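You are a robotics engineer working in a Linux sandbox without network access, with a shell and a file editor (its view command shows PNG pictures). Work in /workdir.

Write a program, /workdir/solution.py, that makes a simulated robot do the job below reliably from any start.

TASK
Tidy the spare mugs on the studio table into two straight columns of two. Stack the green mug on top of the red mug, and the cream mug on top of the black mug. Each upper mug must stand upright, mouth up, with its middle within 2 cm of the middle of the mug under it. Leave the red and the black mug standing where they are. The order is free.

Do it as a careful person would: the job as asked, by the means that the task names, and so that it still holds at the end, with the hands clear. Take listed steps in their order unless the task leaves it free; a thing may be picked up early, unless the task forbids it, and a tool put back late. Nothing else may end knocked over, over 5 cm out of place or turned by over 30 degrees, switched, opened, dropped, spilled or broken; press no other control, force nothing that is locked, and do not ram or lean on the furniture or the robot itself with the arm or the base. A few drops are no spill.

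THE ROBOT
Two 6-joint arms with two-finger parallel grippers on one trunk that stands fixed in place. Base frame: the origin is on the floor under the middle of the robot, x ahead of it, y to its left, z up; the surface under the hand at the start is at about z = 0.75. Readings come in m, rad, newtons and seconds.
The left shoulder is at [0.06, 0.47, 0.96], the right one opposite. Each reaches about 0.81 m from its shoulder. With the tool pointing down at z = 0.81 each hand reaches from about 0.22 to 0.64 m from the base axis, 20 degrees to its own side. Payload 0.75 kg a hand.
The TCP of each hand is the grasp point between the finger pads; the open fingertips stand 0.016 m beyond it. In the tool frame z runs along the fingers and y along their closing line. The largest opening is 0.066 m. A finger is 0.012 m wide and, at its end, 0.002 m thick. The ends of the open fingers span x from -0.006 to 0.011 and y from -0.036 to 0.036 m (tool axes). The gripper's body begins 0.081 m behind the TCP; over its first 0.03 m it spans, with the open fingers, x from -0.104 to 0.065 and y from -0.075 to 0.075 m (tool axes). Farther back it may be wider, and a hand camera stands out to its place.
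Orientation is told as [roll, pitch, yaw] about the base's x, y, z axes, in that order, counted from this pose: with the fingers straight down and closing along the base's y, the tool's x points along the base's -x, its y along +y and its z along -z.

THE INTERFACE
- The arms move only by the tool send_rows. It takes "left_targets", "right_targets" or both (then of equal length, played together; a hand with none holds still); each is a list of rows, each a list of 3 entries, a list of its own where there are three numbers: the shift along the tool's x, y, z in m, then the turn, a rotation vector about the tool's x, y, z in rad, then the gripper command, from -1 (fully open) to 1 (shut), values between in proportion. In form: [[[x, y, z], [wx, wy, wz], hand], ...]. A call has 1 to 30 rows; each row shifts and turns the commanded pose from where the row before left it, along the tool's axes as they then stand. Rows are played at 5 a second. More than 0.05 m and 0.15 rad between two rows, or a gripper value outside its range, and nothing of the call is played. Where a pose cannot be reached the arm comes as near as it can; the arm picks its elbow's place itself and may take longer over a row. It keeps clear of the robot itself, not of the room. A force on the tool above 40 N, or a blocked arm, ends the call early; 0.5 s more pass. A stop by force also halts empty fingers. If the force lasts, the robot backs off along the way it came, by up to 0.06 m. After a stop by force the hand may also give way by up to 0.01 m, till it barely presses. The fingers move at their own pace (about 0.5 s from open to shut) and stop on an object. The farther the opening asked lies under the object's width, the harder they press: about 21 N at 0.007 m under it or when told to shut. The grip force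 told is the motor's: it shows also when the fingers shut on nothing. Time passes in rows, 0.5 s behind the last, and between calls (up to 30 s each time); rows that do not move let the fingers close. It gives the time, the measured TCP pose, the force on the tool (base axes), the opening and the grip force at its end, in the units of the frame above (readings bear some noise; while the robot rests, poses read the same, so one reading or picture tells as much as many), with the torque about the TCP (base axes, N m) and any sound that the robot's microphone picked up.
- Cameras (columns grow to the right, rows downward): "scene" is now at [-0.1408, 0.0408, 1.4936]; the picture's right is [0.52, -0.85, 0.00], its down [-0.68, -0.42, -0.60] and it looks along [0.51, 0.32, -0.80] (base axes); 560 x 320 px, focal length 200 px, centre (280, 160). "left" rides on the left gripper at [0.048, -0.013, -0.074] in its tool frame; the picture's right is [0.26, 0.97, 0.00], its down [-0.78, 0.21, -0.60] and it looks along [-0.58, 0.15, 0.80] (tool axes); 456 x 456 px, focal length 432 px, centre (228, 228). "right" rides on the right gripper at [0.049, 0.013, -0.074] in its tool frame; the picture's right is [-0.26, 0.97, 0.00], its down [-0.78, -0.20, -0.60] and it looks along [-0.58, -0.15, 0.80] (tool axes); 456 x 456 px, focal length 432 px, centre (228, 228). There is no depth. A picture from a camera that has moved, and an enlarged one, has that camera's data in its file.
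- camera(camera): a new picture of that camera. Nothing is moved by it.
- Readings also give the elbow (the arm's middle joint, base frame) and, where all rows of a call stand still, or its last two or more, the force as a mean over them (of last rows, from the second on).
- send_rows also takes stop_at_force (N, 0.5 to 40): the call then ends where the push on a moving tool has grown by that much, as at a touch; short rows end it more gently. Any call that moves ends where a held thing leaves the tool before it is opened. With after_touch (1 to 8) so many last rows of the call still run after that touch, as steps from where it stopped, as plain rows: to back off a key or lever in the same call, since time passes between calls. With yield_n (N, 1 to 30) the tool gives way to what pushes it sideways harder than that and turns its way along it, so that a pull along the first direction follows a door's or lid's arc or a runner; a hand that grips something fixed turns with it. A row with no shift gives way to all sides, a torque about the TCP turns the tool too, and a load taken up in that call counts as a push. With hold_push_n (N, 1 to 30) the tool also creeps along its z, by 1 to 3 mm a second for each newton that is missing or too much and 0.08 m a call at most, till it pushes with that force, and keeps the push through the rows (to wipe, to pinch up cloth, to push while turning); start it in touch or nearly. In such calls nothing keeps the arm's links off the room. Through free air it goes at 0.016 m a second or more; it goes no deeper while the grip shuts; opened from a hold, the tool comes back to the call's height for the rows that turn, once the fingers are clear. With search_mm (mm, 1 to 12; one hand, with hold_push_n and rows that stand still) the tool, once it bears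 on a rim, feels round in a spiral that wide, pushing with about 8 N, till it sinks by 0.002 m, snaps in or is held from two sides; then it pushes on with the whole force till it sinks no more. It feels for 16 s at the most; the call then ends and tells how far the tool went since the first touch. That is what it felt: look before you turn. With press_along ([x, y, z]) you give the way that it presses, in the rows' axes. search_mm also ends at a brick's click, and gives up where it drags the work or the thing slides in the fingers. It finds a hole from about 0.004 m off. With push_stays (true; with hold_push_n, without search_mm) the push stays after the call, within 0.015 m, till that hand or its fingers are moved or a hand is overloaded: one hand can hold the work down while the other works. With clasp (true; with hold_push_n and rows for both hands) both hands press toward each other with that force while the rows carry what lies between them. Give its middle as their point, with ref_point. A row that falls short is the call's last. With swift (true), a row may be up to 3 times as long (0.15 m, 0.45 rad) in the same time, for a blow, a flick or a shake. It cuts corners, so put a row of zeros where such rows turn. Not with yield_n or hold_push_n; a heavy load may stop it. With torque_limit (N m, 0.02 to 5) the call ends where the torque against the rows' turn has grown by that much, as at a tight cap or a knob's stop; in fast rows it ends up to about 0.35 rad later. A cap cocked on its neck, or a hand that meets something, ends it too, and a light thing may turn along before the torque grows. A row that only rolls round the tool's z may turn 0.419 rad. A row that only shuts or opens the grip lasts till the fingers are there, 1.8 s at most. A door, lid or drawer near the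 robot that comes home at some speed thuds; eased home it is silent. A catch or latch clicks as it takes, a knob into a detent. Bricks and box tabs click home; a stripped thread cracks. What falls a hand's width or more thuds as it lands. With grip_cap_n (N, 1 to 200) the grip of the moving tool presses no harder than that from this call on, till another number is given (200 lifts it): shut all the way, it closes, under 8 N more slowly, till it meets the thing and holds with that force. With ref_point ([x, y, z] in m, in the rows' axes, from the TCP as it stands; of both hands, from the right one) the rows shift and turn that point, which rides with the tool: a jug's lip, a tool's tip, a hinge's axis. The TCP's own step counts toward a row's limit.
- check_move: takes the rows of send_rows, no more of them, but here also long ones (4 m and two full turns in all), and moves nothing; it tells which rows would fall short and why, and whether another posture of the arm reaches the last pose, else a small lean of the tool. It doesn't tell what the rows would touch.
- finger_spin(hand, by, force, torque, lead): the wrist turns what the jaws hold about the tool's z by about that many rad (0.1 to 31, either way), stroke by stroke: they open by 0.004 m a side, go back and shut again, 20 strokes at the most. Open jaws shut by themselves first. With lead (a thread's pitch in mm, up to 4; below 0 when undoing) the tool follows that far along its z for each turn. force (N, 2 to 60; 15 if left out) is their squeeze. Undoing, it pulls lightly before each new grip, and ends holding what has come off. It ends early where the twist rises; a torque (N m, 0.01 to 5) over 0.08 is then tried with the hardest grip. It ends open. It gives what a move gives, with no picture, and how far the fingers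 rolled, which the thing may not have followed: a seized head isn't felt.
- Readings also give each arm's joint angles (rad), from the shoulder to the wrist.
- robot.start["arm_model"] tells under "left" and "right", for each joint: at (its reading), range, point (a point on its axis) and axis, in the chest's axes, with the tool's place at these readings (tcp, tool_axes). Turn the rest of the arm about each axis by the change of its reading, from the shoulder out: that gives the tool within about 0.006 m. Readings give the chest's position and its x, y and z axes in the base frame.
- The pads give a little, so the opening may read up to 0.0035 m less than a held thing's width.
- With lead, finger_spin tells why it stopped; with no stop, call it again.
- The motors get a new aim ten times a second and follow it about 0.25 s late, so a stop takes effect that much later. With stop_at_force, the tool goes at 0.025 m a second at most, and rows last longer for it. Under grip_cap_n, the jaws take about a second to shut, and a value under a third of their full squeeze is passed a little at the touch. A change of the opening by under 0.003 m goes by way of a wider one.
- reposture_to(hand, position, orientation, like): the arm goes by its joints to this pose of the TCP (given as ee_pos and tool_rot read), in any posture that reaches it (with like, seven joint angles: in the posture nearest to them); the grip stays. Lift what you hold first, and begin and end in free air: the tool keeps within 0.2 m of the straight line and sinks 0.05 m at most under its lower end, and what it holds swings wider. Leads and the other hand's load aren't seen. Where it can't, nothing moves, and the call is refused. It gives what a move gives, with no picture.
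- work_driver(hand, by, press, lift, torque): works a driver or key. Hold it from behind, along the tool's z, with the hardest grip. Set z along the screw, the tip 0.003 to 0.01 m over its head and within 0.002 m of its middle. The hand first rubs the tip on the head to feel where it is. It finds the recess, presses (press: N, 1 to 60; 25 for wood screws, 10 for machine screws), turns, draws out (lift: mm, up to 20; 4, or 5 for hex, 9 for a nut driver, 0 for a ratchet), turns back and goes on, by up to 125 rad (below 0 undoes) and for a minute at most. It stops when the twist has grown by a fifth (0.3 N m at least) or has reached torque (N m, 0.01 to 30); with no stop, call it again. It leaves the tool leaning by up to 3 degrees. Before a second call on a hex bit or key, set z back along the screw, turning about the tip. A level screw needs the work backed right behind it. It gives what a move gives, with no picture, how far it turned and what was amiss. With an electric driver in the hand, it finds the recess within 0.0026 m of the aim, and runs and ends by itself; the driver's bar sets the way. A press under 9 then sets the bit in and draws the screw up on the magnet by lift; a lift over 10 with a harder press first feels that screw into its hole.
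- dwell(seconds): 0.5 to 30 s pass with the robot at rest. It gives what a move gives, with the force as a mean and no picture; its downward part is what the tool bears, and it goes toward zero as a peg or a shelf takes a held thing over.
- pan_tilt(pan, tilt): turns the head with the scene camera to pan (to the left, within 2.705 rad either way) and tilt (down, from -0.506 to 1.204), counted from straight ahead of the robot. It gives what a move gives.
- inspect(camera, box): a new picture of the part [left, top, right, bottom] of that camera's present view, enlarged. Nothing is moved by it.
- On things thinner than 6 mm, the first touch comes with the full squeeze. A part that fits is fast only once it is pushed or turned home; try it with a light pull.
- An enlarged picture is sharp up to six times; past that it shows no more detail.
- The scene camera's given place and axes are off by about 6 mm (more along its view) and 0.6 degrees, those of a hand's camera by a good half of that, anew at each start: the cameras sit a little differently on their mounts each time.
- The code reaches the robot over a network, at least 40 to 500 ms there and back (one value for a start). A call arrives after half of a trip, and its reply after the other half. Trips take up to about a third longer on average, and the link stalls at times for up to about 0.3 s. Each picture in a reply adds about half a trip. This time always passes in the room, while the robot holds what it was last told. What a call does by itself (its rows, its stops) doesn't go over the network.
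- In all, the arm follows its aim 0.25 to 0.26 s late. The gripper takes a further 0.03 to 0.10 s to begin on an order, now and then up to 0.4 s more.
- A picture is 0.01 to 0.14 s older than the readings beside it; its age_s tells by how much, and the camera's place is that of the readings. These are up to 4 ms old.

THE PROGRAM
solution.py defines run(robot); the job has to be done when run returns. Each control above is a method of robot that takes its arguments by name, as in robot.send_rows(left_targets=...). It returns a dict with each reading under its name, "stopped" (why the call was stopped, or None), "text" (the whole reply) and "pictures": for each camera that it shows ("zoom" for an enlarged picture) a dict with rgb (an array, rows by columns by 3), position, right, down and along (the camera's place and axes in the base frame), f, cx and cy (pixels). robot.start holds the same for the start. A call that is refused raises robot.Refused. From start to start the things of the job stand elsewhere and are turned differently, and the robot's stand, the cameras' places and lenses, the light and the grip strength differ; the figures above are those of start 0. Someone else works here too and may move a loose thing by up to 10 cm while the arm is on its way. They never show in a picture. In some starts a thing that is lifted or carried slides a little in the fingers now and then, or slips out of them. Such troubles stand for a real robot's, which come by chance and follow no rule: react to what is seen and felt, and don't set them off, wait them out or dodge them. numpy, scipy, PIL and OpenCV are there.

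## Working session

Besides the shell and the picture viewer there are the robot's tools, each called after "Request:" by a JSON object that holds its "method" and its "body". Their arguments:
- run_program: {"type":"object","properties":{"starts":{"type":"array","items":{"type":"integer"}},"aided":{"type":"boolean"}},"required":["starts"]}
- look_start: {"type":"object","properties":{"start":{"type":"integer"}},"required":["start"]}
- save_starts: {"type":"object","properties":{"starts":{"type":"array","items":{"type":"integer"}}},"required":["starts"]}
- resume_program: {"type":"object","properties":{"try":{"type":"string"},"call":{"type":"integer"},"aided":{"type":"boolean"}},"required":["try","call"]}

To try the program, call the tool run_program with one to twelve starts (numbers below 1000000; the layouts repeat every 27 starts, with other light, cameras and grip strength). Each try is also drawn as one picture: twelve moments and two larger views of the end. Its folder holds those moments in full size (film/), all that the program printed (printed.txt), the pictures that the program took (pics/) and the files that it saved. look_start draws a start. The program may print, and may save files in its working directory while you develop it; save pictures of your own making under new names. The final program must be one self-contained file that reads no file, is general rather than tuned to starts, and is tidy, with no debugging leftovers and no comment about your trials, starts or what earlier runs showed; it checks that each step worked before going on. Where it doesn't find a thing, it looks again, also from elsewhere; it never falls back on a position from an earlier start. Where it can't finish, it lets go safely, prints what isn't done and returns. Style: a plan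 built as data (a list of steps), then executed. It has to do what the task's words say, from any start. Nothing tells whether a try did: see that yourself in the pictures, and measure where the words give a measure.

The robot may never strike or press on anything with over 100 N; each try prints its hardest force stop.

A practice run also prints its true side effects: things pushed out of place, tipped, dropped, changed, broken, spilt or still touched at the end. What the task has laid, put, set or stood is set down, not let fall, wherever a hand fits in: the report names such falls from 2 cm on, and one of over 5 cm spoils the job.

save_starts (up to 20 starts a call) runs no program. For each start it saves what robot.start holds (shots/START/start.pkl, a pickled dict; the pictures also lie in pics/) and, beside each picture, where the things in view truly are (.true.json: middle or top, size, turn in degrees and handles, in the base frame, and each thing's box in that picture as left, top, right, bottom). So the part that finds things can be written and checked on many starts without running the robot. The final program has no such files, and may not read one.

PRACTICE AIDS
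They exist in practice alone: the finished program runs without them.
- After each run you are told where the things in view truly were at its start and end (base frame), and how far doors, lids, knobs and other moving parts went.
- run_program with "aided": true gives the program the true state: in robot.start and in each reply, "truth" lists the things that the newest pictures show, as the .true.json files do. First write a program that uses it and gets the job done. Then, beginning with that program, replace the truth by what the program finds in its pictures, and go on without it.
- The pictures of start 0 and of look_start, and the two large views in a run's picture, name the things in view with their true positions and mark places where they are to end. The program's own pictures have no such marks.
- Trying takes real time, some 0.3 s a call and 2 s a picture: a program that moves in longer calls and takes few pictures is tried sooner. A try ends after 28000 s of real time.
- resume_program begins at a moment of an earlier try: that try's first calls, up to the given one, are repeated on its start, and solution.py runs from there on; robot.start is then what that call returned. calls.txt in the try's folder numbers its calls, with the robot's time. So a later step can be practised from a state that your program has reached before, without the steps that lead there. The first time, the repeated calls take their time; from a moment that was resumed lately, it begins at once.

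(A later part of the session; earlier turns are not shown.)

```bash
cd /workdir; sed -n 1,480p dev/main.py
```

```text
"""Stacks the green mug on the red one and the cream mug on the black one.

The head camera finds the mugs by fitting their outline. A hand pinches the upper mug's wall,
guided by its own camera, and the head camera then watches the held mug down onto its seat.
"""
from contextlib import suppress
from dataclasses import dataclass, replace

import cv2
import numpy as np
from scipy.spatial.transform import Rotation

STACKS = [("green", "red"), ("cream", "black")]
ATTEMPTS = 6

# The room and the robot, in m.
UP = np.array([0.0, 0.0, 1.0])
TABLE_Z = 0.75
TABLE_AREA = ((0.14, 0.72), (-0.62, 0.62))
DECK_X, DECK_Z = 0.19, 0.835
SHOULDER = {"left": np.array([0.06, 0.47, 0.96]), "right": np.array([0.06, -0.47, 0.96])}
LINK, HAND_LENGTH, FULL_OPENING = 0.303, 0.2, 0.066
# From shoulder to wrist. In a straighter arm the joints' friction reads as a force that stops it.
EASY_REACH, REACH = 0.577, 0.586
OTHER = {"left": "right", "right": "left"}
# Each hand camera's place and line of sight in the tool's axes.
LENS = {"left": np.array([(0.048, -0.013, -0.074), (-0.576, 0.153, 0.803)]),
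        "right": np.array([(0.048, 0.013, -0.074), (-0.576, -0.153, 0.803)])}
TOOL_DOWN = np.diag([-1.0, 1.0, -1.0])
TRAVEL_Z = 1.03
# The gripper as boxes (low corner, high corner) in the tool's axes.
HAND_BOXES = np.array([
    [(-0.011, -0.010, -0.010), (0.011, 0.010, 0.016)],
    [(-0.020, -0.022, -0.040), (0.020, 0.022, -0.010)],
    [(-0.030, -0.038, -0.081), (0.030, 0.038, -0.040)],
    [(-0.038, -0.075, -0.115), (0.038, 0.075, -0.081)],
    [(0.035, -0.026, -0.095), (0.065, 0.026, -0.062)],
    [(-0.104, -0.024, -0.140), (-0.038, 0.024, -0.081)],
    [(-0.035, -0.035, -0.240), (0.035, 0.035, -0.115)]])
# Ways to look at the table: head pan and tilt, and the left hand's place (the right one mirrors it).
OUTLOOKS = [(0.0, 0.95, (0.32, 0.44, 1.06)), (0.3, 1.0, (0.36, 0.58, 1.1)), (-0.3, 1.0, (0.36, 0.58, 1.1))]

# A mug, in m from the middle of its foot. Rings are (radius, height).
HEIGHT, RADIUS, FOOT_RADIUS, WALL = 0.095, 0.040, 0.038, 0.004
NESTING = 0.0035
FOOT_RING, FOOT_FILLET = (0.034, 0.004), 0.004
LINED_MOUTH = (0.0382, 0.0951), (0.0381, 0.0940)
PLAIN_MOUTH = (0.0401, 0.0933), (0.0363, 0.0941)
HANDLE_PATH = np.array([(0.044, 0.079), (0.050, 0.081), (0.060, 0.078), (0.068, 0.067), (0.072, 0.055),
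                        (0.069, 0.042), (0.060, 0.028), (0.050, 0.019), (0.044, 0.016)])
HANDLE_HALF_WIDTH, HANDLE_HALF_THICKNESS = 0.0062, 0.004
# Mixes of red, green and blue in which a mug's wall, mouth and handle stand out from what is around them.
WALL_TINT = {"green": (-0.6, 1.0, -0.4), "red": (1.0, -0.5, -0.5),
             "cream": (0.55, 0.55, -0.35), "black": (-0.5, -0.7, -1.0)}
MOUTH_TINT = {"green": (0.6, 0.0, 0.4), "red": (0.0, 0.5, 0.5),
              "cream": (0.33, 0.33, 0.33), "black": (0.33, 0.33, 0.33)}
HANDLE_TINTS = {"green": [(-0.2, 0.7, -0.3)], "red": [(0.7, -0.1, -0.3)],
                "cream": [(0.55, 0.55, -0.35), (0.6, 0.4, -1.2)], "black": [(1.0, 0.2, -0.8)]}
RIM, LIP, FOOT, SIDE = range(4)
# How far the fit of a mug, on the table or off it, may stray: sideways, in height and in tilt.
STANDING, LOOSE = (0.02, 0.00005, 0.0005), (0.02, 0.02, 0.15)

# How a mug is handled, in m.
GRIP_DEPTH, OPENING = 0.026, 0.040
VIEWED_RIM = np.array([-0.042, 0.0, 0.1])
CLEARANCE, STANDOFF, HOVER = 0.045, 0.095, 0.017
DESCENT_LAG = 0.004 * UP
# A mug that is set down a little toward its handle is not tipped into the mouth below by the handle's weight.
TOWARD_HANDLE = 0.0007


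class Setback(Exception):
    """A step did not work."""


# ---------------------------------------------------------------- geometry

def dot(a, b):
    return np.sum(a * b, -1)


def norm(v):
    return np.linalg.norm(v, axis=-1)


def unit(v):
    return v / (norm(v)[..., None] + 1e-12)


def wrap(angle):
    return (angle + np.pi) % (2 * np.pi) - np.pi


def turn(vector):
    return Rotation.from_rotvec(vector).as_matrix()


def yawed(angle):
    return turn(np.multiply.outer(angle, UP))


def flat(angle):
    return np.stack([np.cos(angle), np.sin(angle), 0 * angle], -1)


def angle_between(a, b):
    return np.arctan2(norm(np.cross(a, b)), a @ b)


def tipping(start, end):
    """The shortest turn that takes one direction to another."""
    return turn(unit(np.cross(start, end)) * angle_between(start, end))


def lattice(*axes):
    return np.stack([grid.ravel() for grid in np.meshgrid(*axes, indexing="ij")], 1)


@dataclass
class Mug:
    colour: str
    foot: np.ndarray
    axis: np.ndarray
    yaw: float = 0.0

    @property
    def middle(self):
        return self.foot + self.axis * HEIGHT / 2

    @property
    def top(self):
        return self.foot + self.axis * HEIGHT

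    @property
    def seat(self):
        """Where the foot of a mug stacked on this one rests."""
        return self.top - self.axis * NESTING

    @property
    def on_table(self):
        return self.foot[2] < TABLE_Z + HEIGHT / 2

    @property
    def tilt(self):
        return np.degrees(angle_between(self.axis, UP))

    @property
    def lowest(self):
        return self.foot[2] - FOOT_RADIUS * norm(self.axis[:2])

    @property
    def frame(self):
        return tipping(UP, self.axis) @ yawed(self.yaw)

    def moved(self, spin, old, new):
        """This mug, turned by spin about the point old, which goes to new."""
        handle = spin @ self.frame[:, 0]
        return Mug(self.colour, new + spin @ (self.foot - old), spin @ self.axis, np.arctan2(handle[1], handle[0]))

    def hides(self, points, eye):
        start, ray = points - self.foot, unit(eye - points)
        rise, climb = dot(start, self.axis), dot(ray, self.axis)
        side, drift = start - rise[..., None] * self.axis, ray - climb[..., None] * self.axis
        ends = np.stack([-rise, HEIGHT - rise]) / (climb + 1e-9)
        first, last = np.maximum(ends.min(0), 0), ends.max(0)
        nearest = np.clip(-dot(side, drift) / (dot(drift, drift) + 1e-9), first, last)
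        return (last > first) & (norm(side + nearest[..., None] * drift) < RADIUS)

    def gap(self, points):
        """How far points lie from the column of room that the mug and its handle take up."""
        offset, reach = points - self.foot, flat(self.yaw)
        handle = np.clip(offset @ reach, 0, HANDLE_PATH[:, 0].max())[..., None] * reach
        beside = np.minimum(norm(offset[..., :2]) - RADIUS, norm((offset - handle)[..., :2]) - HANDLE_HALF_WIDTH)
        return np.maximum(beside, offset[..., 2] - HEIGHT)


@dataclass
class Hand:
    """A gripper at a pose, or at many, as something that blocks the view."""
    p: np.ndarray
    R: np.ndarray

    def hides(self, points, eye):
        start, ray = (points - self.p[..., None, :]) @ self.R, (eye - points) @ self.R + 1e-9
        hidden = False
        for low, high in HAND_BOXES:
            a, b = (low - start) / ray, (high - start) / ray
            hidden = hidden | (np.maximum(np.minimum(a, b).max(-1), 0) < np.maximum(a, b).min(-1))
        return hidden


def outline(colour, foot, axis, eye, count):
    """A mug's edges as the eye sees them: points, tangents, outward ways, kinds, and which of them exist."""
    foot = foot[..., None, :]
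    rise = dot(eye - foot, axis)
    level = eye - foot - rise[..., None] * axis
    near = unit(level)
    across = np.cross(axis, near)
    cover = (FOOT_RADIUS + (RADIUS - FOOT_RADIUS) * rise / HEIGHT) / norm(level)
    edge = np.arccos(np.minimum(cover, 0.7))
    steps = (np.arange(count) + 0.5) / count * 2 - 1

    def spokes(angles):
        return np.cos(angles)[..., None] * near + np.sin(angles)[..., None] * across

    def arc(kind, angles, ring, fillet=0.0):
        spoke = spokes(angles)
        tangent, core = np.cross(axis, spoke), foot + ring[0] * spoke + ring[1] * axis
        out = unit(np.cross(tangent, eye - core)) * (-1 if kind == LIP else 1)
        return kind, core + fillet * out, tangent, out

    far_ring, near_ring = PLAIN_MOUTH if colour == "cream" else LINED_MOUTH
    side, share = spokes(edge * np.sign(steps)), 0.1 + 0.8 * abs(steps)[:, None]
    wall = foot + (FOOT_RADIUS + (RADIUS - FOOT_RADIUS) * share) * side + share * HEIGHT * axis
    kinds, *vectors = zip(arc(RIM, np.pi + (np.pi - edge) * steps, far_ring),
                          arc(LIP if colour == "cream" else RIM, 0.9 * edge * steps, near_ring),
                          arc(FOOT, edge * steps, FOOT_RING, FOOT_FILLET),
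                          (SIDE, wall, axis + 0 * side, side))
    kinds = np.repeat(kinds, count)
    return *(np.concatenate(parts, -2) for parts in vectors), kinds, (kinds <= LIP) | (cover < 0.75)


# ---------------------------------------------------------------- seeing

def is_wall(colour, shades, white):
    r, g, b = np.moveaxis(shades + 4, -1, 0)
    if colour == "green":
        return (g > 1.3 * r) & (g > 1.15 * b)
    if colour == "red":
        return (r > 1.5 * g) & (r > 1.5 * b)
    plain = shades.max(-1) + 4 < 1.7 * (shades.min(-1) + 8)
    return plain & ((g > 0.7 * white) & (g > 70) if colour == "cream" else g < 0.6 * white)


def is_handle(colour, shades, white):
    r, g, b = np.moveaxis(shades + 4, -1, 0)
    if colour == "green":
        return (g > 1.15 * r) & (g > 1.1 * b)
    if colour == "red":
        return (r > 1.3 * g) & (r > 1.3 * b)
    return (r < 1.4 * g) & (g < 1.25 * r) & (g > 0.55 * white if colour == "cream" else g < 0.9 * white)


class View:
    """A picture with its camera, and the things known to stand in its way."""

    def __init__(self, picture, blockers, spin, shift):
        self.eye = np.array(picture["position"]) + shift
        self.axes = np.array([picture["right"], picture["down"], picture["along"]]) @ spin.T
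        self.f, self.centre = picture["f"], np.array([picture["cx"], picture["cy"]])
        self.rgb = picture["rgb"].astype(np.float32)
        self.size = np.array(self.rgb.shape[1::-1])
        self.blockers, self.blurred = blockers, {}

    def pixels(self, points):
        local = (points - self.eye) @ self.axes.T
        return self.centre + self.f * local[..., :2] / np.maximum(local[..., 2:], 1e-3)

    def scale(self, point):
        """Pixels to the metre at a point."""
        return self.f / max((point - self.eye) @ self.axes[2], 0.03)

    def shows(self, points):
        pixels = self.pixels(points)
        shown = np.all((pixels > 2) & (pixels < self.size - 2), -1)
        for blocker in self.blockers:
            shown &= ~blocker.hides(points, self.eye)
        return shown

    def shades(self, pixels, blur):
        blur = max(0.7, round(blur, 1))
        if blur not in self.blurred:
            self.blurred[blur] = cv2.GaussianBlur(self.rgb, (0, 0), blur)
        grid = (pixels - 0.5).astype(np.float32).reshape(len(pixels), -1, 2)
        values = cv2.remap(self.blurred[blur], grid, None, cv2.INTER_LINEAR, borderMode=cv2.BORDER_REPLICATE)
        return values.reshape(*pixels.shape[:-1], 3)

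    def edges(self, colour, foot, axis, count):
        """The outline's points, pixels, outward normals, tints, usual contrasts, and which are in sight."""
        points, tangents, outs, kinds, exist = outline(colour, foot, axis, self.eye, count)
        pixels = self.pixels(points)
        normals = unit(self.pixels(points + 1e-4 * tangents) - pixels)[..., ::-1] * [1, -1]
        normals *= np.sign(dot(normals, self.pixels(points + 1e-4 * outs) - pixels))[..., None]
        tints = np.where((kinds <= LIP)[:, None], MOUTH_TINT[colour], WALL_TINT[colour])
        return points, pixels, normals, tints, np.where(kinds == LIP, 0.12, 0.5), exist & self.shows(points)

    def likeness(self, colour, feet, axis, step):
        """How well a mug at each of these places would explain the picture, from 0 to 1."""
        points, pixels, normals, tints, usual, seen = self.edges(colour, feet, axis, 14)
        width = max(1.0, 0.7 * step * self.scale(feet.mean(0) + axis * HEIGHT))
        inner, outer = (self.shades(pixels + side * width * normals, width / 2) for side in (-1, 1))
        contrast = dot(inner - outer, tints) / ((inner + outer).mean(-1) / 2 + 20)
        sharp = np.sum(np.clip(contrast / usual, 0, 1) * seen, 1) / np.maximum(seen.sum(1), 28)
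        mouth, wall = (points[:, 2:12] + (feet + axis * HEIGHT)[:, None]) / 2, points[:, 16:26] - axis * 0.02
        white = np.median(self.shades(self.pixels(mouth), width / 2)[..., 1], 1)[:, None]
        right, shown = is_wall(colour, self.shades(self.pixels(wall), width / 2), white), self.shows(wall)
        return sharp * (np.sum(right * shown, 1) + 0.5) / (shown.sum(1) + 1)

    def misses(self, mug, reach):
        """Edges within reach of the mug's outline: how far off they lie, how that changes as the mug
        shifts and turns (both in units of the reach), how clear they are, and which are in sight."""
        points, pixels, normals, tints, usual, seen = self.edges(mug.colour, mug.foot, mug.axis, 48)
        span = max(2.5, reach * self.scale(mug.middle))
        miss, contrast = self.nearest_edges(pixels, normals, tints, span)
        nudges = [*np.eye(3), *(np.cross(way, points - mug.middle) for way in np.eye(3))]
        slopes = np.stack([dot(self.pixels(points + 1e-5 * n) - pixels, normals) / 1e-5 for n in nudges], 1)
        return miss / span, slopes / span, np.clip(contrast / (0.35 * usual) - 0.15, 0, 1) * seen, seen

    def nearest_edges(self, pixels, normals, tints, span):
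        """How far along each normal the tint falls most steeply, and the contrast there."""
        offsets, width = np.linspace(-span, span, 21), max(1.0, span / 3)
        inner, outer = (self.shades(pixels[:, None] + (offsets[:, None] + side * width) * normals[:, None], span / 4)
                        for side in (-1, 1))
        fall = dot(inner - outer, tints[:, None]) / ((inner + outer).mean((1, 2))[:, None] / 2 + 20)
        peaks = fall[:, 1:-1] * (fall[:, 1:-1] >= fall[:, :-2]) * (fall[:, 1:-1] > fall[:, 2:])
        rows, best = np.arange(len(fall)), np.argmax(peaks * np.exp(-0.7 * (offsets[1:-1] / span) ** 2), 1)
        before, peak, after = (fall[rows, best + i] for i in range(3))
        between = np.clip(0.5 * (before - after) / np.minimum(before - 2 * peak + after, -1e-9), -1, 1)
        return offsets[best + 1] + between * span / 10, peaks[rows, best]

    def places_near(self, guess, spread, lean, level):
        """The likeliest poses within spread of the guess, across the line of sight, or at its height if level."""
        step = 0.005
        shifts = np.arange(-spread, spread + step / 2, step)
        sight = unit(guess.middle - self.eye)
        offsets = lattice(shifts, shifts, [0.0]) @ tipping(-UP, sight).T
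        if level:
            offsets -= np.outer(offsets[:, 2] / sight[2], sight)
        for axis in turn([0 * UP, *(lean * flat(np.arange(8) * np.pi / 4) if lean else [])]) @ guess.axis:
            feet = guess.middle + offsets - axis * HEIGHT / 2
            scores = self.likeness(guess.colour, feet, axis, step)
            for _ in range(1 if lean else 3):
                foot = feet[np.argmax(scores)]
                scores[norm(feet - foot) < 2.5 * step] = 0
                yield replace(guess, foot=foot, axis=axis)

    def places_on_table(self, colour):
        """The likeliest places of a standing mug."""
        step = 0.008
        feet = lattice(*(np.arange(low, high, step) for low, high in TABLE_AREA), [TABLE_Z])
        scores = self.likeness(colour, feet, UP, step)
        for _ in range(3):
            if scores.max() > 0.25:
                foot = feet[np.argmax(scores)]
                scores[norm(feet - foot) < 0.05] = 0
                yield Mug(colour, foot, UP)

    def with_handle(self, mug):
        """The mug with the direction in which the picture shows its handle."""
        yaws = np.radians(np.arange(0, 360, 2.5))
        spokes = (flat(yaws) @ tipping(UP, mug.axis).T)[:, None]
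        radius, height = (np.interp(np.linspace(0, 8, 33), range(9), column)[:, None] for column in HANDLE_PATH.T)
        core = mug.foot + radius * spokes + height * mug.axis
        out = unit(np.cross(np.gradient(core, axis=1), self.eye - core))
        broad = dot(out, np.cross(mug.axis, spokes))[..., None] ** 2
        half = np.sqrt(broad * HANDLE_HALF_WIDTH ** 2 + (1 - broad) * HANDLE_HALF_THICKNESS ** 2)
        evidence = 0
        for side in (-1, 1):
            inner, outer = (self.shades(self.pixels(core + side * out * (half + gap)), 1) for gap in (-0.0013, 0.0013))
            contrast = np.max((inner - outer) @ np.transpose(HANDLE_TINTS[mug.colour]), -1)
            contrast /= (inner + outer).mean(-1) / 2 + 20
            evidence += np.clip(contrast / 0.1, -0.3, 1) / 2
        white = np.median(self.shades(self.pixels(mug.top + 0.015 * spokes), 1)[..., 1])
        evidence *= np.where(is_handle(mug.colour, self.shades(self.pixels(core), 1), white), 1, 0.3)
        seen = self.shows(core) & ~mug.hides(core, self.eye)
        return replace(mug, yaw=yaws[np.argmax(np.sum((evidence - 0.2) * seen, 1))])


def refine(views, mug, sway):
    """Fits a mug to the edges near its outline; gives it and the share of the outline that agrees.

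    sway is how far the mug may be off sideways, in height and in tilt.
    """
    stiffness, strayed = 1 / np.repeat(sway, (2, 1, 3)) ** 2, np.zeros(6)
    for reach in (0.005, 0.005, 0.003, 0.003, 0.002, 0.002, 0.001, 0.001):
        miss, slopes, clear, seen = map(np.concatenate, zip(*(view.misses(mug, reach) for view in views)))
        change = np.zeros(6)
        for tolerance in (1, 0.5, 0.3, 0.25, 0.25):
            weights = 6 * clear / (1 + ((miss - slopes @ change) / tolerance) ** 2) ** 2
            change = np.linalg.solve(slopes.T * weights @ slopes + np.diag(stiffness),
                                     slopes.T * weights @ miss - stiffness * strayed)
        strayed += change
        mug = mug.moved(turn(change[3:]), mug.middle, mug.middle + change[:3])
    return mug, np.sum(clear * (abs(miss - slopes @ change) < 0.4)) / max(seen.sum(), 40)


def find(views, guess, spread, sway, lean=0.0, support=0.55):
    """The mug near the guess that best fits the views, or None if none has this much support."""
    starts = [guess, *views[0].places_near(guess, spread, lean, level=sway[1] < 0.005)]
    fits = [refine(views, start, sway) for start in starts]
    likes = [views[0].likeness(mug.colour, mug.foot[None], mug.axis, 0.003)[0] for mug, _ in fits]
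    (mug, share), like = max(zip(fits, likes), key=lambda fit: fit[0][1] ** 2 * fit[1])
    return mug if share > support and like > 0.12 else None


class Camera:
    """A camera at rest, with a correction to the place and the axes that it is said to have."""

    def __init__(self, robot, name):
        self.robot, self.name = robot, name
        self.spin, self.shift = np.eye(3), np.zeros(3)
        self.refresh()

    def refresh(self):
        self.picture = self.robot.camera(camera=self.name)["pictures"][self.name]

    @property
    def wide(self):
        return View(self.picture, (), self.spin, self.shift)

    def look(self, point, half_height, blockers=()):
        """An enlarged view that reaches half_height above and below the point."""
        wide = self.wide
        half = wide.size / 2 * np.clip(2 * half_height * wide.scale(point) / wide.size[1], 1 / 6, 1)
        centre = np.clip(wide.pixels(point), half, wide.size - half)
        reply = self.robot.inspect(camera=self.name, box=np.r_[centre - half, centre + half].tolist())
        return View(reply["pictures"]["zoom"], blockers, self.spin, self.shift)

    def correct(self, spin, old, new):
        """Turns what the camera sees by spin about the point old, and takes that point to new."""
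        eye = self.wide.eye
        self.spin, self.shift = spin @ self.spin, self.shift + new + spin @ (eye - old) - eye


# ---------------------------------------------------------------- choosing a grasp

def over(value, start, end):
    """A cost that is 0 up to start, 1 at end, and grows steeply beyond."""
    return np.maximum(0, (value - start) / (end - start)) ** 2


def wrist(hand, p, R):
    """The wrist's place, counted from the shoulder."""
    return p - HAND_LENGTH * R[..., 2] - SHOULDER[hand]


def heading(hand, p, R):
    place = wrist(hand, p, R)
    return np.arctan2(place[..., 1], place[..., 0])


def wrist_roll(hand, p, R):
    return wrap(np.arctan2(-R[..., 0, 1], R[..., 1, 1]) - heading(hand, p, R))


def strain(hand, p, R):
    """The cost of a pose near the end of the arm's reach or of its wrist's range."""
    place = wrist(hand, p, R)
    reach = norm(place)
    slope = np.arcsin(place[..., 2] / reach) - np.arccos(np.minimum(reach / (2 * LINK), 1))
    forearm = flat(heading(hand, p, R)) * np.cos(slope)[..., None] + UP * np.sin(slope)[..., None]
    return (over(reach, 0.54, 0.58) + over(reach, 0.585, 0.59) + over(reach, 0.24, 0.2)
            + over(np.arccos(dot(forearm, R[..., 2])), 1.9, 2.05) + over(abs(wrist_roll(hand, p, R)), 2.5, 2.7))


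def hand_points(p, R):
    """Corners of the open fingers and points of the gripper's body, for many poses."""
    fingers = [(x * wide, y * (OPENING / 2 + thick), z) for x in (-1, 1) for y in (-1, 1)
               for z, wide, thick in ((0.016, 0.010, 0.003), (-0.02, 0.016, 0.02), (-0.06, 0.03, 0.035))]
    body = lattice(np.linspace(-0.104, 0.065, 6), np.linspace(-0.075, 0.075, 5), [-0.081])
    return p[:, None] + np.einsum("nij,kj->nki", R, np.r_[fingers, body, [(0.06, 0.0, -0.06)]])


def crowding(points, mugs):
    """The cost of points that come near the robot's deck or the mugs."""
    gaps = [np.maximum(points[..., 0] - DECK_X, points[..., 2] - DECK_Z), *(mug.gap(points) for mug in mugs)]
    gap = np.min(gaps, (0, 2))
    return over(gap, 0.035, 0.015) + over(gap, 0.012, 0.008)


def viewing_place(top, R):
    """Where the tool stands for its camera to see the whole mouth of a mug."""
    return top - R @ VIEWED_RIM


@dataclass
class Grasp:
    """A pinch of the wall: the tool's pose in the mug's frame, and the handles' angle in the stack."""
    hand: str
    point: np.ndarray
```

```bash
cd /workdir; sed -n 480,940p dev/main.py
```

```text
    point: np.ndarray
    axes: np.ndarray
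    twist: float
    cost: float

    def on(self, mug):
        return mug.foot + mug.frame @ self.point, mug.frame @ self.axes


def choose_grasp(upper, lower, others, eye, tried):
    """The grasp that costs least in reach, room, the head camera's view and the handles' alignment."""
    spot, side, lean, twist = np.radians(
        lattice(np.arange(60, 301, 10), [-90, 90], np.arange(-20, 21, 5), np.arange(-40, 41, 10))).T
    point = flat(spot) * (RADIUS - WALL / 2) + UP * (HEIGHT - GRIP_DEPTH)
    axes = yawed(spot + side) @ TOOL_DOWN @ turn(np.multiply.outer(lean, [0, 1, 0]))
    spin = yawed(lower.yaw + twist)
    pick = upper.foot + point @ upper.frame.T, upper.frame @ axes
    place = lower.seat + np.einsum("nij,nj->ni", spin, point), spin @ axes
    at_pick = hand_points(*pick)
    behind = np.minimum(at_pick[..., 0] - upper.foot[0] - RADIUS, TABLE_Z + 0.17 - at_pick[..., 2]).max(1)
    edges, *_ = outline(upper.colour, lower.seat + UP * 0.015, UP, eye, 12)
    hidden = Hand(place[0] + UP * 0.015, place[1]).hides(edges, eye)
    handle = lower.seat + HANDLE_PATH[:, :1] * spin[:, None, :, 0] + HANDLE_PATH[:, 1:] * UP
    cost = (crowding(at_pick, [lower, *others]) + crowding(hand_points(*place), others) + over(behind, 0, 0.025)
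            + crowding(handle + 0.005 * UP, others) + over(hidden[:, 12:].mean(1), 0, 0.25)
            + over(abs(lean), 0, np.radians(20)) + 3 * abs(lean) + over(abs(twist), 0, np.radians(30))
            + over(abs(wrap(spot)), np.radians(90), np.radians(45)))
    lift = lower.top[2] + CLEARANCE - upper.foot[2]
    grasps = []
    for hand in SHOULDER:
        rolls = wrist_roll(hand, *pick), wrist_roll(hand, *place)
        total = (cost + np.maximum(strain(hand, pick[0] + UP * lift, pick[1]),
                                   strain(hand, viewing_place(upper.top, pick[1]), pick[1]))
                 + strain(hand, place[0] + UP * CLEARANCE, place[1]) + 0.03 * (abs(rolls[0]) + abs(rolls[1] - rolls[0]))
                 + 0.4 * sum(norm(point - grasp.point) < 0.015 for grasp in tried if grasp.hand == hand))
        best = np.argmin(total)
        grasps.append(Grasp(hand, point[best], axes[best], twist[best], total[best]))
    return min(grasps, key=lambda grasp: grasp.cost)


def side_post(hand, target, blockers, busy):
    """A pose from which this hand's camera sees the target mug from the side, away from the busy places."""
    lens, sight = LENS[hand]
    edges, *_ = outline(target.colour, np.array([target.foot, target.seat + UP * HOVER]), UP, SHOULDER[hand], 12)
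    posts = []
    for bearing, rise, distance in lattice(np.radians(np.arange(40, 141, 10)), np.radians([30, 36, 42]), [0.4, 0.5]):
        bearing *= np.sign(SHOULDER[hand][1])
        outward = flat(bearing) * np.cos(rise) + UP * np.sin(rise)
        eye, R = target.top + distance * outward, yawed(bearing + np.pi) @ TOOL_DOWN
        R = tipping(R @ sight, -outward) @ R
        p = eye - R @ lens
        hidden = np.any([blocker.hides(edges.reshape(-1, 3), eye) for blocker in blockers], 0).mean()
        cost = (strain(hand, p, R) + over(hidden, 0, 0.3) + over(abs(np.cos(bearing)), 0, 0.9) + 0.5 * rise + distance
                + over(p[2], TRAVEL_Z + 0.01, TRAVEL_Z) + over(p[0], 0.42, 0.45) + over(p[0], 0.22, 0.16)
                + over(norm((np.array(busy) - p)[:, :2]).min(), 0.3, 0.26))
        posts.append((cost, p, R))
    return min(posts, key=lambda post: post[0])[1:]


# ---------------------------------------------------------------- moving

class Arm:
    """One arm: the pose that it was told (aim) and the pose that it reads."""

    def __init__(self, robot, hand):
        self.robot, self.hand, self.grip = robot, hand, -1.0
        self.read(robot.start)
        self.aim = self.pose

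    def read(self, reply):
        self.pose = (np.array(reply[f"{self.hand}_ee_pos"]),
                     Rotation.from_euler("xyz", reply[f"{self.hand}_tool_rot"]).as_matrix() @ TOOL_DOWN)
        self.width = reply[f"{self.hand}_gripper_width"]

    def rows(self, start, end, step, spin):
        """Eased rows along a straight line, with the wrist rolling the way that stays within its range."""
        (p0, R0), (p1, R1) = start, end
        swing = (wrist_roll(self.hand, *end) - wrist_roll(self.hand, *start)
                 + wrap(heading(self.hand, *end) - heading(self.hand, *start)))
        rest = Rotation.from_matrix(R0.T @ yawed(-swing) @ R1).as_rotvec()
        speeds = np.ones(1 + int(max(norm(p1 - p0) / step, (abs(swing) + norm(rest)) / spin)))
        if len(speeds) > 2:
            speeds = np.r_[1 / 3, 2 / 3, speeds[1:], 2 / 3, 1 / 3]
        shares = np.r_[0, np.cumsum(speeds)] / speeds.sum()
        axes = [yawed(swing * share) @ R0 @ turn(rest * share) for share in shares]
        return [[(a.T @ (p1 - p0) * share).tolist(), Rotation.from_matrix(a.T @ b).as_rotvec().tolist(), self.grip]
                for a, b, share in zip(axes, axes[1:], np.diff(shares))]

    def move(self, p, R=None, step=0.035, **options):
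        """Moves the aim to a pose, or as near as the arm reaches; tells whether nothing stopped it."""
        R = self.aim[1] if R is None else R
        place = wrist(self.hand, p, R)
        beyond = max(0, norm(place[:2]) - np.sqrt(REACH ** 2 - place[2] ** 2))
        end = p - beyond * flat(heading(self.hand, p, R)), R
        rows = self.rows(self.aim, end, step, 0.11)
        for first in range(0, len(rows), 30):
            reply = self.robot.send_rows(**{f"{self.hand}_targets": rows[first:first + 30]}, **options)
            self.read(reply)
            if reply["stopped"] or "out of reach" in reply["text"]:
                self.aim = self.pose
                return False
        self.aim = end
        return True

    def shift(self, offset, step=0.01, **options):
        return self.move(self.aim[0] + offset, step=step, **options)

    def come_down_to(self, p, R):
        """Arrives from above, always the same way, so that the joints' friction leaves the same lag each time."""
        bearing = heading(self.hand, p, R)
        return (self.move(p + 0.04 * UP - 0.005 * flat(bearing) + 0.006 * flat(bearing + np.pi / 2), R, step=0.02)
                and self.move(p, R, step=0.012))

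    def set_fingers(self, opening):
        self.grip = 1 - 2 * opening / FULL_OPENING
        self.move(self.aim[0])

    def park(self, place):
        place = np.array(place) * [1, np.sign(SHOULDER[self.hand][1]), 1]
        if norm(self.aim[0] - place) > 0.001:
            if self.pose[0][2] < TRAVEL_Z - 0.02:
                self.move(np.r_[self.aim[0][:2], TRAVEL_Z], step=0.025)
            self.grip = -1.0
            self.move(place, TOOL_DOWN)


# ---------------------------------------------------------------- the job

class Job:
    """The steps of stacking one mug on another. Mugs are kept as the head camera sees them."""

    def __init__(self, robot):
        self.robot = robot
        self.arms = {hand: Arm(robot, hand) for hand in SHOULDER}
        self.head, self.facing, self.levelled = Camera(robot, "scene"), None, False
        self.mugs, self.missing = {}, set()
        self.homes = {}             # where each mug last stood on the table
        self.grasps = {upper: [] for upper, _ in STACKS}
        self.arm = self.grasp = None
        self.offset = np.zeros(3)   # from a place in the head camera's view to the same in the arm's readings
        self.play = np.eye(3)       # how the hand's camera sees the room turned, through the wrist's play
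        self.hold = None            # the held mug as last seen, with the arm's pose at that time
        self.side = None            # the free hand's camera, once it is matched to the head's
        self.goal = None            # the pose from which the held mug is set down
        self.drift = np.zeros(3)    # how far it strays sideways as it is set down

    def others(self, *colours):
        return [mug for colour, mug in self.mugs.items() if colour not in colours]

    # -- finding the mugs

    def guesses(self, colour):
        """Where a mug may be: where it was, on the mug that it belongs on, or anywhere on the table."""
        if colour in self.mugs:
            yield self.mugs[colour]
        if dict(STACKS).get(colour) in self.mugs:
            yield Mug(colour, self.mugs[dict(STACKS)[colour]].seat, UP)
        yield from self.head.look(np.r_[np.mean(TABLE_AREA, 1), TABLE_Z], 0.38).places_on_table(colour)

    def locate(self, colour):
        for guess in self.guesses(colour):
            view = self.head.look(guess.middle, 0.09, self.others(colour))
            if guess.on_table:
                mug = find([view], guess, 0.02, STANDING if self.levelled else (0.02, 0.02, 0.03))
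            else:
                mug = (find([view], guess, 0.02, LOOSE, lean=0.15) or find([view], guess, 0.03, LOOSE, lean=0.35))
            if mug:
                self.mugs[colour] = view.with_handle(mug)
                self.missing.remove(colour)
                return

    def level_head(self):
        """Corrects the head camera so that the mugs stand upright on the table."""
        eye, mugs = self.head.wide.eye, self.others()
        spin = tipping(unit(np.median([mug.axis for mug in mugs], 0)), UP)
        new = eye + UP * (TABLE_Z - np.median([mug.moved(spin, eye, eye).foot[2] for mug in mugs]))
        self.head.correct(spin, eye, new)
        for mug in mugs:
            sight = spin @ (mug.middle - eye)
            middle = new + sight * (TABLE_Z + HEIGHT / 2 - new[2]) / sight[2]
            self.mugs[mug.colour] = replace(mug, foot=middle - UP * HEIGHT / 2, axis=UP)
        self.levelled = True

    def survey(self):
        """Finds the mugs with the hands out of the way, and looks from elsewhere for any that is missing."""
        self.missing = {colour for stack in STACKS for colour in stack}
        for pan, tilt, place in OUTLOOKS:
            for arm in self.arms.values():
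                arm.park(place)
            if self.facing != (pan, tilt):
                self.robot.pan_tilt(pan=pan, tilt=tilt)
                self.facing = pan, tilt
                self.head.refresh()
            for upper, lower in STACKS:
                if upper in self.missing:
                    self.locate(upper)
                if upper not in self.missing and not self.mugs[upper].on_table:
                    self.missing.discard(lower)
                elif lower in self.missing:
                    self.locate(lower)
            if not self.missing:
                break
        if not self.levelled and len(self.mugs) > 1:
            self.level_head()
        self.homes.update({colour: mug for colour, mug in self.mugs.items() if mug.on_table})

    def is_stacked(self, upper, lower):
        if self.missing & {upper, lower}:
            return False
        mug, base = self.mugs[upper], self.mugs[lower]
        return norm(mug.foot - base.seat) < 0.012 and mug.tilt < 5

    # -- the held mug

    @property
    def held(self):
        """Where the held mug is, going by the arm's move since it was last seen."""
        mug, (p0, R0) = self.hold
        p, R = self.arm.pose
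        return mug.moved(R @ R0.T, p0 - self.offset, p - self.offset)

    @property
    def hand(self):
        return Hand(self.arm.pose[0] - self.offset, self.arm.pose[1])

    def check_hold(self):
        if not 0.002 < self.arm.width < 0.011:
            self.hold = None
            raise Setback("the fingers do not hold the mug's wall")

    def watch(self, upper, lower):
        """Measures the held mug, from two sides if the free hand's camera is set up."""
        self.check_hold()
        guess, base = self.held, self.mugs[lower]
        blockers = [self.hand, replace(base, foot=base.foot + UP * 0.006), *self.others(upper, lower)]
        views = [camera.look(guess.middle, 0.095, blockers) for camera in (self.head, self.side) if camera]
        mug = (find(views, guess, 0.005, (0.01, 0.01, 0.1), support=0.75)
               or find(views, guess, 0.035, LOOSE, lean=0.15) or find(views[:1], guess, 0.035, LOOSE, lean=0.15))
        if not mug:
            raise Setback(f"the held {upper} mug cannot be made out")
        self.hold = mug, self.arm.pose
        return mug

    def aim_for(self, goal, lag=None):
        """The aim that brings the held mug to the goal if the arm lags by so much, else as it does now."""
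        mug, (p, R) = self.held, self.arm.aim
        if lag is not None:
            p = self.arm.pose[0] - lag
        spin = goal.frame @ mug.frame.T
        return goal.foot + self.offset + spin @ (p - self.offset - mug.foot), spin @ R

    def goal_at(self, foot, yaw=None):
        """The held mug upright at a place, or tipped a little toward the shoulder if the arm barely reaches.

        Tipped, it stands out a little, so that its low edge lands on the rim and not in the mouth.
        """
        upright = replace(self.held, foot=foot, axis=UP, yaw=self.held.yaw if yaw is None else yaw)
        place = wrist(self.arm.hand, *self.aim_for(upright, np.zeros(3)))
        tip = np.clip((norm(place) - EASY_REACH) / (HAND_LENGTH + HEIGHT - GRIP_DEPTH), 0, np.radians(6))
        pivot = foot - 0.025 * UP
        return upright.moved(turn(tip * unit(np.cross(place, UP))), pivot, pivot + UP * FOOT_RADIUS * tip)

    def bring(self, foot, yaw=None):
        """Carries the held mug roughly to a place, making up for any sag."""
        for step in (0.02, 0.012, 0.008, 0.008):
            arrived = self.arm.move(*self.aim_for(self.goal_at(foot, yaw)), step=step)
            self.check_hold()
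            if arrived and self.held.foot[2] > foot[2] - 0.008:
                return
        raise Setback("the arm is held up")

    def over_all(self, end):
        """The place over the end at which the held mug clears every mug on its straight way there."""
        start = self.held
        way = np.linspace(start.foot, end, 20)
        tops = [mug.top[2] for mug in self.others(start.colour) if norm((way - mug.foot)[:, :2]).min() < 0.118]
        return np.r_[end[:2], max([TABLE_Z + HEIGHT, *tops]) + CLEARANCE]

    def raise_for(self, end):
        self.bring(np.r_[self.held.foot[:2], self.over_all(end)[2]])

    def touch_down(self, height):
        """Lowers the held mug until the arm, which then lags more, shows that something bears it."""
        arm = self.arm
        lag = arm.pose[0][2] - arm.aim[0][2]
        arm.shift(UP * (height + 0.002 - self.held.lowest), step=0.004)
        for _ in range(10):
            if arm.pose[0][2] - arm.aim[0][2] > lag + (0.0012 if self.held.lowest < height + 0.002 else 0.004):
                break
            arm.shift(-0.0015 * UP)

    def open_hand(self):
        self.hold = None
        self.arm.set_fingers(OPENING)
        self.arm.shift(UP * 0.07, step=0.015)

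    # -- the steps

    def prepare(self, upper, lower):
        """Chooses the grasp, and sets the free hand where its camera looks at the lower mug from the side."""
        if lost := self.missing & {upper, lower}:
            raise Setback(f"no standing {' or '.join(sorted(lost))} mug is in sight")
        mug, base, others = self.mugs[upper], self.mugs[lower], self.others(upper, lower)
        self.grasp = choose_grasp(mug, base, others, self.head.wide.eye, self.grasps[upper])
        self.grasps[upper].append(self.grasp)
        self.arm, self.side, self.drift = self.arms[self.grasp.hand], None, np.zeros(3)
        holder = Hand(*self.grasp.on(Mug(upper, base.seat + UP * HOVER, UP, base.yaw + self.grasp.twist)))
        free = self.arms[OTHER[self.grasp.hand]]
        free.move(*side_post(free.hand, base, [holder, *others], [mug.foot, base.foot]))

    def approach(self, upper, _):
        """Brings the hand over the mug and measures with its camera where the mug stands for this arm."""
        mug, arm = self.mugs[upper], self.arm
        _, R = self.grasp.on(mug)
        place = viewing_place(mug.top, R)
        arm.move(np.r_[place[:2], max(place[2], TRAVEL_Z)], R)
        arm.move(place, R)
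        seen = find([Camera(self.robot, arm.hand).wide], mug, 0.04, (0.03, 0.02, 0.08), support=0.45)
        if not seen:
            raise Setback(f"the {upper} mug is not where it was")
        self.play = tipping(mug.axis, seen.axis)
        self.offset = seen.moved(self.play.T, arm.pose[0], arm.pose[0]).top - mug.top

    def sight_rim(self, mug):
        """Checks with the hand's camera that the rim is still at the fingers, and refines its place."""
        tcp = self.arm.pose[0]
        expected = mug.moved(self.play, tcp - self.offset, tcp)
        seen, support = refine([Camera(self.robot, self.arm.hand).wide], expected, (0.004, 0.002, 0.01))
        if support < 0.3:
            raise Setback(f"the {mug.colour} mug is no longer at the fingers")
        self.offset += self.play.T @ (seen.top - expected.top)

    def grip(self, upper, _):
        """Lowers the fingers round the wall and shuts them."""
        mug, arm = self.mugs[upper], self.arm
        p, R = self.grasp.on(mug)
        arm.grip = 1 - 2 * OPENING / FULL_OPENING
        arm.move(p + self.offset + mug.axis * 0.058, R, step=0.015)
        for _ in range(4):
            self.sight_rim(mug)
            miss = p + self.offset - arm.pose[0]
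            if norm(miss) < 0.012:
                arm.shift(miss)
                arm.set_fingers(0)
                self.hold = mug, arm.pose
                return self.check_hold()
            arm.shift(miss + mug.axis * 0.004, stop_at_force=20)
        raise Setback("the fingers do not get round the wall")

    def lift(self, _, lower):
        self.raise_for(self.mugs[lower].foot)

    def carry(self, upper, lower):
        """Carries the mug to just short of the lower one and sees how it hangs in the fingers."""
        base = self.mugs[lower]
        above = self.over_all(base.foot)
        back = (self.held.foot - above) * [1, 1, 0]
        short = above + unit(back) * min(norm(back), STANDOFF)
        self.bring(short, base.yaw + self.grasp.twist)
        mug = self.watch(upper, lower)
        if mug.lowest < above[2] - 0.015:
            self.bring(short)

    def sight_seat(self, upper, lower):
        """Finds the lower mug again, and matches the free hand's camera to the head's by it."""
        base, blockers = self.mugs[lower], [self.held, self.hand, *self.others(upper, lower)]
        base = find([self.head.look(base.middle, 0.09, blockers)], base, 0.015, STANDING)
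        if not base:
            raise Setback(f"the {lower} mug is not where it was")
        self.mugs[lower] = base
        side = Camera(self.robot, OTHER[self.arm.hand])
        for half_height, spread, sway in ((0.15, 0.045, (0.03, 0.03, 0.1)), (0.085, 0.005, (0.01, 0.01, 0.03))):
            seen = find([side.look(base.middle, half_height, blockers)], base, spread, sway)
            if not seen:
                return
            side.correct(tipping(seen.axis, UP), seen.top, base.top)
        if norm(side.shift) < 0.04:
            self.side = side

    def line_up(self, upper, lower):
        """Brings the mug just over its seat, coming down anew until it is seen to be there."""
        seat, lag = self.mugs[lower].seat, DESCENT_LAG
        self.bring(self.over_all(seat))
        for slack in (1, 1, 1, 1.3, 1.6, 2, 2.5):
            goal = self.goal = self.goal_at(seat + UP * HOVER + TOWARD_HANDLE * flat(self.held.yaw) - self.drift)
            lag = None if self.arm.come_down_to(*self.aim_for(goal, lag)) else DESCENT_LAG
            mug = self.watch(upper, lower)
            miss = mug.foot - goal.foot
            if norm(miss[:2]) < 0.001 * slack and abs(miss[2]) < 0.005 and norm(mug.axis - goal.axis) < 0.02 * slack:
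                return
        raise Setback(f"the {upper} mug cannot be lined up")

    def set_down(self, upper, lower):
        """Lowers the mug into its seat, and lifts it off for another go if it is not seen to sit there."""
        for slack in (1, 1.3, 1.8, 2.5):
            if slack > 1:
                for step in (self.lift, self.sight_seat, self.line_up):
                    step(upper, lower)
            start, height = self.held, self.mugs[lower].seat[2]
            self.touch_down(height)
            mug = self.watch(upper, lower)
            if (norm((mug.foot - self.goal.foot - self.drift)[:2]) < 0.0016 * slack and abs(mug.lowest - height) < 0.0035
                    and norm(mug.axis - self.goal.axis) < 0.035 * slack):
                return
            self.drift = np.clip(0.7 * (mug.foot - start.foot), -0.0015, 0.0015) * [1, 1, 0]
        raise Setback(f"the {upper} mug does not sit in its seat")

    def release(self, upper, _):
        self.mugs[upper] = self.held
        self.open_hand()

    def verify(self, upper, lower):
        self.survey()
        if not self.is_stacked(upper, lower):
            raise Setback(f"the {upper} mug does not stand straight on the {lower} one")

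    def let_go(self):
        """Sets a held mug back on the table, and opens the hand."""
        if self.hold:
            home = self.homes[self.held.colour]
            with suppress(Setback):
                self.raise_for(home.foot)
                self.bring(self.over_all(home.foot), home.yaw)
        if self.hold:
            goal = self.goal_at(np.r_[self.held.foot[:2], TABLE_Z + HOVER])
            if self.arm.move(*self.aim_for(goal, DESCENT_LAG), step=0.012):
                self.touch_down(TABLE_Z)
        if self.arm and self.arm.grip > -1:
            self.open_hand()


STEPS = [Job.prepare, Job.approach, Job.grip, Job.lift, Job.carry, Job.sight_seat, Job.line_up, Job.set_down,
         Job.release, Job.verify]


def make_plan(job, tries):
    """The steps for the stacks that are still to be built, the least tried one first."""
    stacks = [stack for stack in STACKS if not job.is_stacked(*stack) and tries[stack] < ATTEMPTS]
    return [(step, stack) for stack in sorted(stacks, key=tries.get) for step in STEPS]


def run(robot):
    job, tries = Job(robot), dict.fromkeys(STACKS, 0)
    job.survey()
    while plan := make_plan(job, tries):
        try:
            for step, stack in plan:
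                tries[stack] += step is STEPS[0]
                step(job, *stack)
        except (Setback, robot.Refused) as setback:
            print(f"Setback: {setback}.")
            job.let_go()
            job.survey()
    for upper, lower in STACKS:
        print(f"{upper} on {lower}: {'done' if job.is_stacked(upper, lower) else 'NOT done'}")
```

```bash
cd /workdir; cat runs/016_start1017/calls.txt | cut -c1-160 | sed -n 1,130p; ls runs/016_start1017; cat dev/devtrace.py | head -120
```

```text
1 0.1 s camera
2 3.7 s send_rows
3 6.3 s send_rows
4 7.4 s pan_tilt
5 7.5 s camera
6 7.6 s inspect
7 8.4 s inspect
8 8.6 s inspect
9 9.1 s inspect
10 9.3 s inspect
11 9.9 s inspect
12 10.1 s inspect
13 10.7 s inspect
14 16.3 s send_rows
15 21.1 s send_rows
16 22.9 s send_rows
17 23.0 s camera
18 25.6 s send_rows
19 25.6 s camera
20 26.5 s send_rows
21 28.7 s send_rows
22 30.7 s send_rows
23 35.5 s send_rows
24 40.7 s send_rows
25 40.8 s inspect
26 41.0 s inspect
27 41.7 s inspect
28 42.3 s inspect
29 42.6 s inspect
30 42.8 s inspect
31 43.1 s inspect
32 48.5 s send_rows
33 50.6 s send_rows
34 52.4 s send_rows
35 52.5 s camera
36 55.3 s send_rows
37 55.4 s camera
38 56.2 s send_rows
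39 58.5 s send_rows
40 63.2 s send_rows
41 65.2 s send_rows
42 67.2 s send_rows
43 67.3 s inspect
44 67.5 s inspect
45 67.8 s inspect
46 68.1 s inspect
47 73.9 s send_rows
48 76.2 s send_rows
49 78.0 s send_rows
50 78.1 s camera
51 80.9 s send_rows
52 81.0 s camera
53 84.3 s send_rows
54 84.3 s camera
55 85.2 s send_rows
56 86.2 s send_rows
57 89.0 s send_rows
58 90.0 s send_rows
59 93.8 s send_rows
60 93.9 s inspect
61 94.1 s inspect
62 94.4 s camera
63 94.5 s inspect
64 94.8 s inspect
65 97.4 s send_rows
66 98.2 s send_rows
67 100.2 s send_rows
68 100.3 s inspect
69 100.4 s inspect
70 101.6 s send_rows
71 103.6 s send_rows
72 103.7 s inspect
73 103.8 s inspect
74 105.9 s send_rows
75 107.9 s send_rows
76 108.0 s inspect
77 108.1 s inspect
78 109.3 s send_rows
79 111.3 s send_rows
80 111.4 s inspect
81 111.5 s inspect
82 113.8 s send_rows
83 114.6 s send_rows
84 115.4 s send_rows
85 116.2 s send_rows
86 116.2 s inspect
87 116.4 s inspect
88 117.5 s send_rows
89 119.8 s send_rows
90 121.5 s send_rows
91 125.9 s send_rows
92 131.1 s send_rows
93 131.2 s inspect
94 131.6 s inspect
95 131.9 s inspect
96 137.6 s send_rows
97 139.8 s send_rows
98 141.6 s send_rows
99 141.7 s camera
100 144.4 s send_rows
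101 144.5 s camera
102 145.4 s send_rows
103 147.6 s send_rows
104 152.7 s send_rows
105 154.7 s send_rows
106 156.7 s send_rows
107 156.8 s inspect
108 157.2 s inspect
109 157.4 s inspect
110 163.2 s send_rows
111 165.3 s send_rows
112 167.2 s send_rows
113 167.2 s camera
114 170.0 s send_rows
115 170.1 s camera
116 170.9 s send_rows
117 173.1 s send_rows
118 178.3 s send_rows
119 180.3 s send_rows
120 182.3 s send_rows
121 182.4 s inspect
122 182.8 s inspect
123 183.0 s inspect
124 188.8 s send_rows
125 190.9 s send_rows
126 192.8 s send_rows
127 192.8 s camera
128 195.6 s send_rows
129 195.7 s camera
130 196.6 s send_rows
calls.txt
film
film.png
pics
printed.txt
solution.py
"""Dev wrapper: logs every call and traces the steps against the truth."""
import sys; sys.path.insert(0,'/workdir/dev')
import numpy as np, lib, main, traceback
from main import *
def mm(v): return '['+' '.join('%6.1f'%x for x in np.asarray(v)*1000)+']'
class Truth:
    def __init__(s): s.T=None
    def update(s,r,prefer=None):
        ms=lib.mugs(r); COL=['green','red','cream','black']
        if s.T is None:
            if len(ms)==4: s.T=dict(zip(COL,ms))
            return
        left=list(ms); new={}
        for c in COL:
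            for t in left:
                if np.linalg.norm(np.array(t['centre'])-s.T[c]['centre'])<0.004: new[c]=t; left.remove(t); break
        for t in left:
            cs=[c for c in COL if c not in new]
            if not cs: continue
            c=min(cs,key=lambda c:np.linalg.norm(np.array(t['centre'])-s.T[c]['centre'])-(0.08 if c==prefer else 0)); new[c]=t
        s.T.update(new)
    def rel(s,u,l):
        if s.T is None: return ''
        return 'T mid'+mm(lib.axis(s.T[u])-lib.axis(s.T[l])-UP*0.0915)+' tilt %d'%s.T[u]['tilt']
def run(robot,patch=None):
    out=open('out.txt','w',buffering=1); P=lambda *a:print(*a,file=out); tr=Truth(); cur=[None,None]
    class L(lib.Log):
        def __getattr__(s,k):
            f=lib.Log.__getattr__(s,k)
            def g(**kw):
                r=f(**kw); tr.update(r,cur[0])
                if k=='send_rows' and (r['stopped'] or 'out of reach' in r['text']): P('      STOP',r['stopped'],'reach' if 'out of reach' in r['text'] else '')
                if 'clock' in r: s.clock=r['clock']
                if k=='send_rows': s.last=r
                return r
            return g
    rb=L(robot); rb.clock=0
    main.print=lambda *a:(P('>>',*a),print(*a))
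    if patch: patch()
    def wrapstep(f):
        def g(job,*a):
            cur[:]=a; rb.note(f.__name__,*a); P('==',f.__name__,*a,'t=%.0f'%rb.clock); f(job,*a)
            if f.__name__=='prepare':
                gr=job.grasp; P('   %s cost %.1f spot %.0f lean %.0f twist %.0f'%(gr.hand,gr.cost,np.degrees(np.arctan2(gr.point[1],gr.point[0])),np.degrees(np.arcsin(gr.axes[2,0])),np.degrees(gr.twist)))
            if f.__name__=='approach': P('   offset',mm(job.offset),'skew',np.degrees(job.play[:2,2]).round(1))
            if f.__name__=='sight_seat': P('   side',job.side and (job.side.wide.eye.round(2),mm(job.side.shift),np.degrees(Rotation.from_matrix(job.side.spin).as_rotvec()).round(1)),np.round(q[0],2))
            if f.__name__ in('release','grip','lift'): P('   w %.4f'%job.arm.width,tr.rel(*a))
        return g
    main.STEPS[:]=[wrapstep(f) for f in main.STEPS]
    def after(cls,name,show):
        f=getattr(cls,name)
        def g(s,*a,**k):
            r=None
            try: r=f(s,*a,**k); return r
            finally: show(s,r,*a)
        setattr(cls,name,g)
    q=[None]; sights=[]
    f0=main.find; f1=main.refine; fits=[]
    def srefine(v,m,sw):
        r=f1(v,m,sw); fits.append(r); sights[:]=[r[1],r[0].top-m.top]; return r
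    main.refine=srefine
    def sfind(views,g,*a,**k):
        del fits[:]; r=f0(views,g,*a,**k); q[0]=max(((sh,views[0].likeness(m.colour,m.foot[None],m.axis,0.003)[0]) for m,sh in fits),key=lambda x:x[0]**2*x[1])
        rb.note('fit',g.colour,r,q[0],[dict(eye=v.eye,axes=v.axes,f=v.f,centre=v.centre,size=v.size,rgb=v.rgb.astype(np.uint8),blockers=v.blockers) for v in views],g,a,k)
        if not r: P('      nofit',g.colour,np.round(q[0],2))
        return r
    main.find=sfind
    def swatch(s,r,u,l):
        if r: b=s.mugs[l]; P('   see foot',mm(r.foot-b.seat),'ax',np.degrees(r.axis[:2]).round(1),'q%.2f'%q[0][0],'mid',mm(r.middle-b.foot-UP*(0.0915+0.0475)),tr.rel(u,l),'lag',mm(s.arm.pose[0]-s.arm.aim[0]),'F',np.round(rb.last[s.arm.hand+'_wrist_force']),'r%.3f'%norm(wrist(s.arm.hand,*s.arm.pose)))
    after(Job,'watch',swatch)
    after(Job,'sight_rim',lambda s,r,u:P('   confirm %.2f'%sights[0],mm(sights[1])))
    def ssurvey(s,r,*a):
        for u,l in STACKS:
            if s.missing&{u,l}: P('   MISSING',s.missing)
            else: m=s.mugs[u]; P('   survey',u,mm(m.foot-s.mugs[l].seat),'tilt %.1f'%m.tilt,'yaws %.0f %.0f'%(np.degrees(wrap(m.yaw)),np.degrees(wrap(s.mugs[l].yaw))),tr.rel(u,l),*([tr.T[u]['yaw'],tr.T[l]['yaw']] if tr.T else []))
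    after(Job,'survey',ssurvey)
    try: main.run(rb)
    except Exception: traceback.print_exc(file=out); raise
```

```bash
cd /workdir; ls runs/016_start1017/pics | grep -E "left|right" | grep png | tr '\n' ' '; python3 -c "
from PIL import Image
import glob
fs=sorted(glob.glob('runs/016_start1017/pics/*right.png'))[1:9]+sorted(glob.glob('runs/016_start1017/pics/*left.png'))[1:5]
W=Image.new('RGB',(4*400,3*400))
for i,f in enumerate(fs): W.paste(Image.open(f).resize((400,400)),(i%4*400,i//4*400))
W.save('view/a.png'); print(fs)"
```

```text
000_left.png 000_right.png 020_left.png 022_left.png 042_right.png 045_right.png 060_left.png 063_left.png 065_left.png 075_right.png 118_right.png 120_right.png 135_right.png 137_right.png 152_right.png 154_right.png 168_right.png 170_right.png 184_right.png 186_right.png ['runs/016_start1017/pics/042_right.png', 'runs/016_start1017/pics/045_right.png', 'runs/016_start1017/pics/075_right.png', 'runs/016_start1017/pics/118_right.png', 'runs/016_start1017/pics/120_right.png', 'runs/016_start1017/pics/135_right.png', 'runs/016_start1017/pics/137_right.png', 'runs/016_start1017/pics/152_right.png', 'runs/016_start1017/pics/020_left.png', 'runs/016_start1017/pics/022_left.png', 'runs/016_start1017/pics/060_left.png', 'runs/016_start1017/pics/063_left.png']
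```

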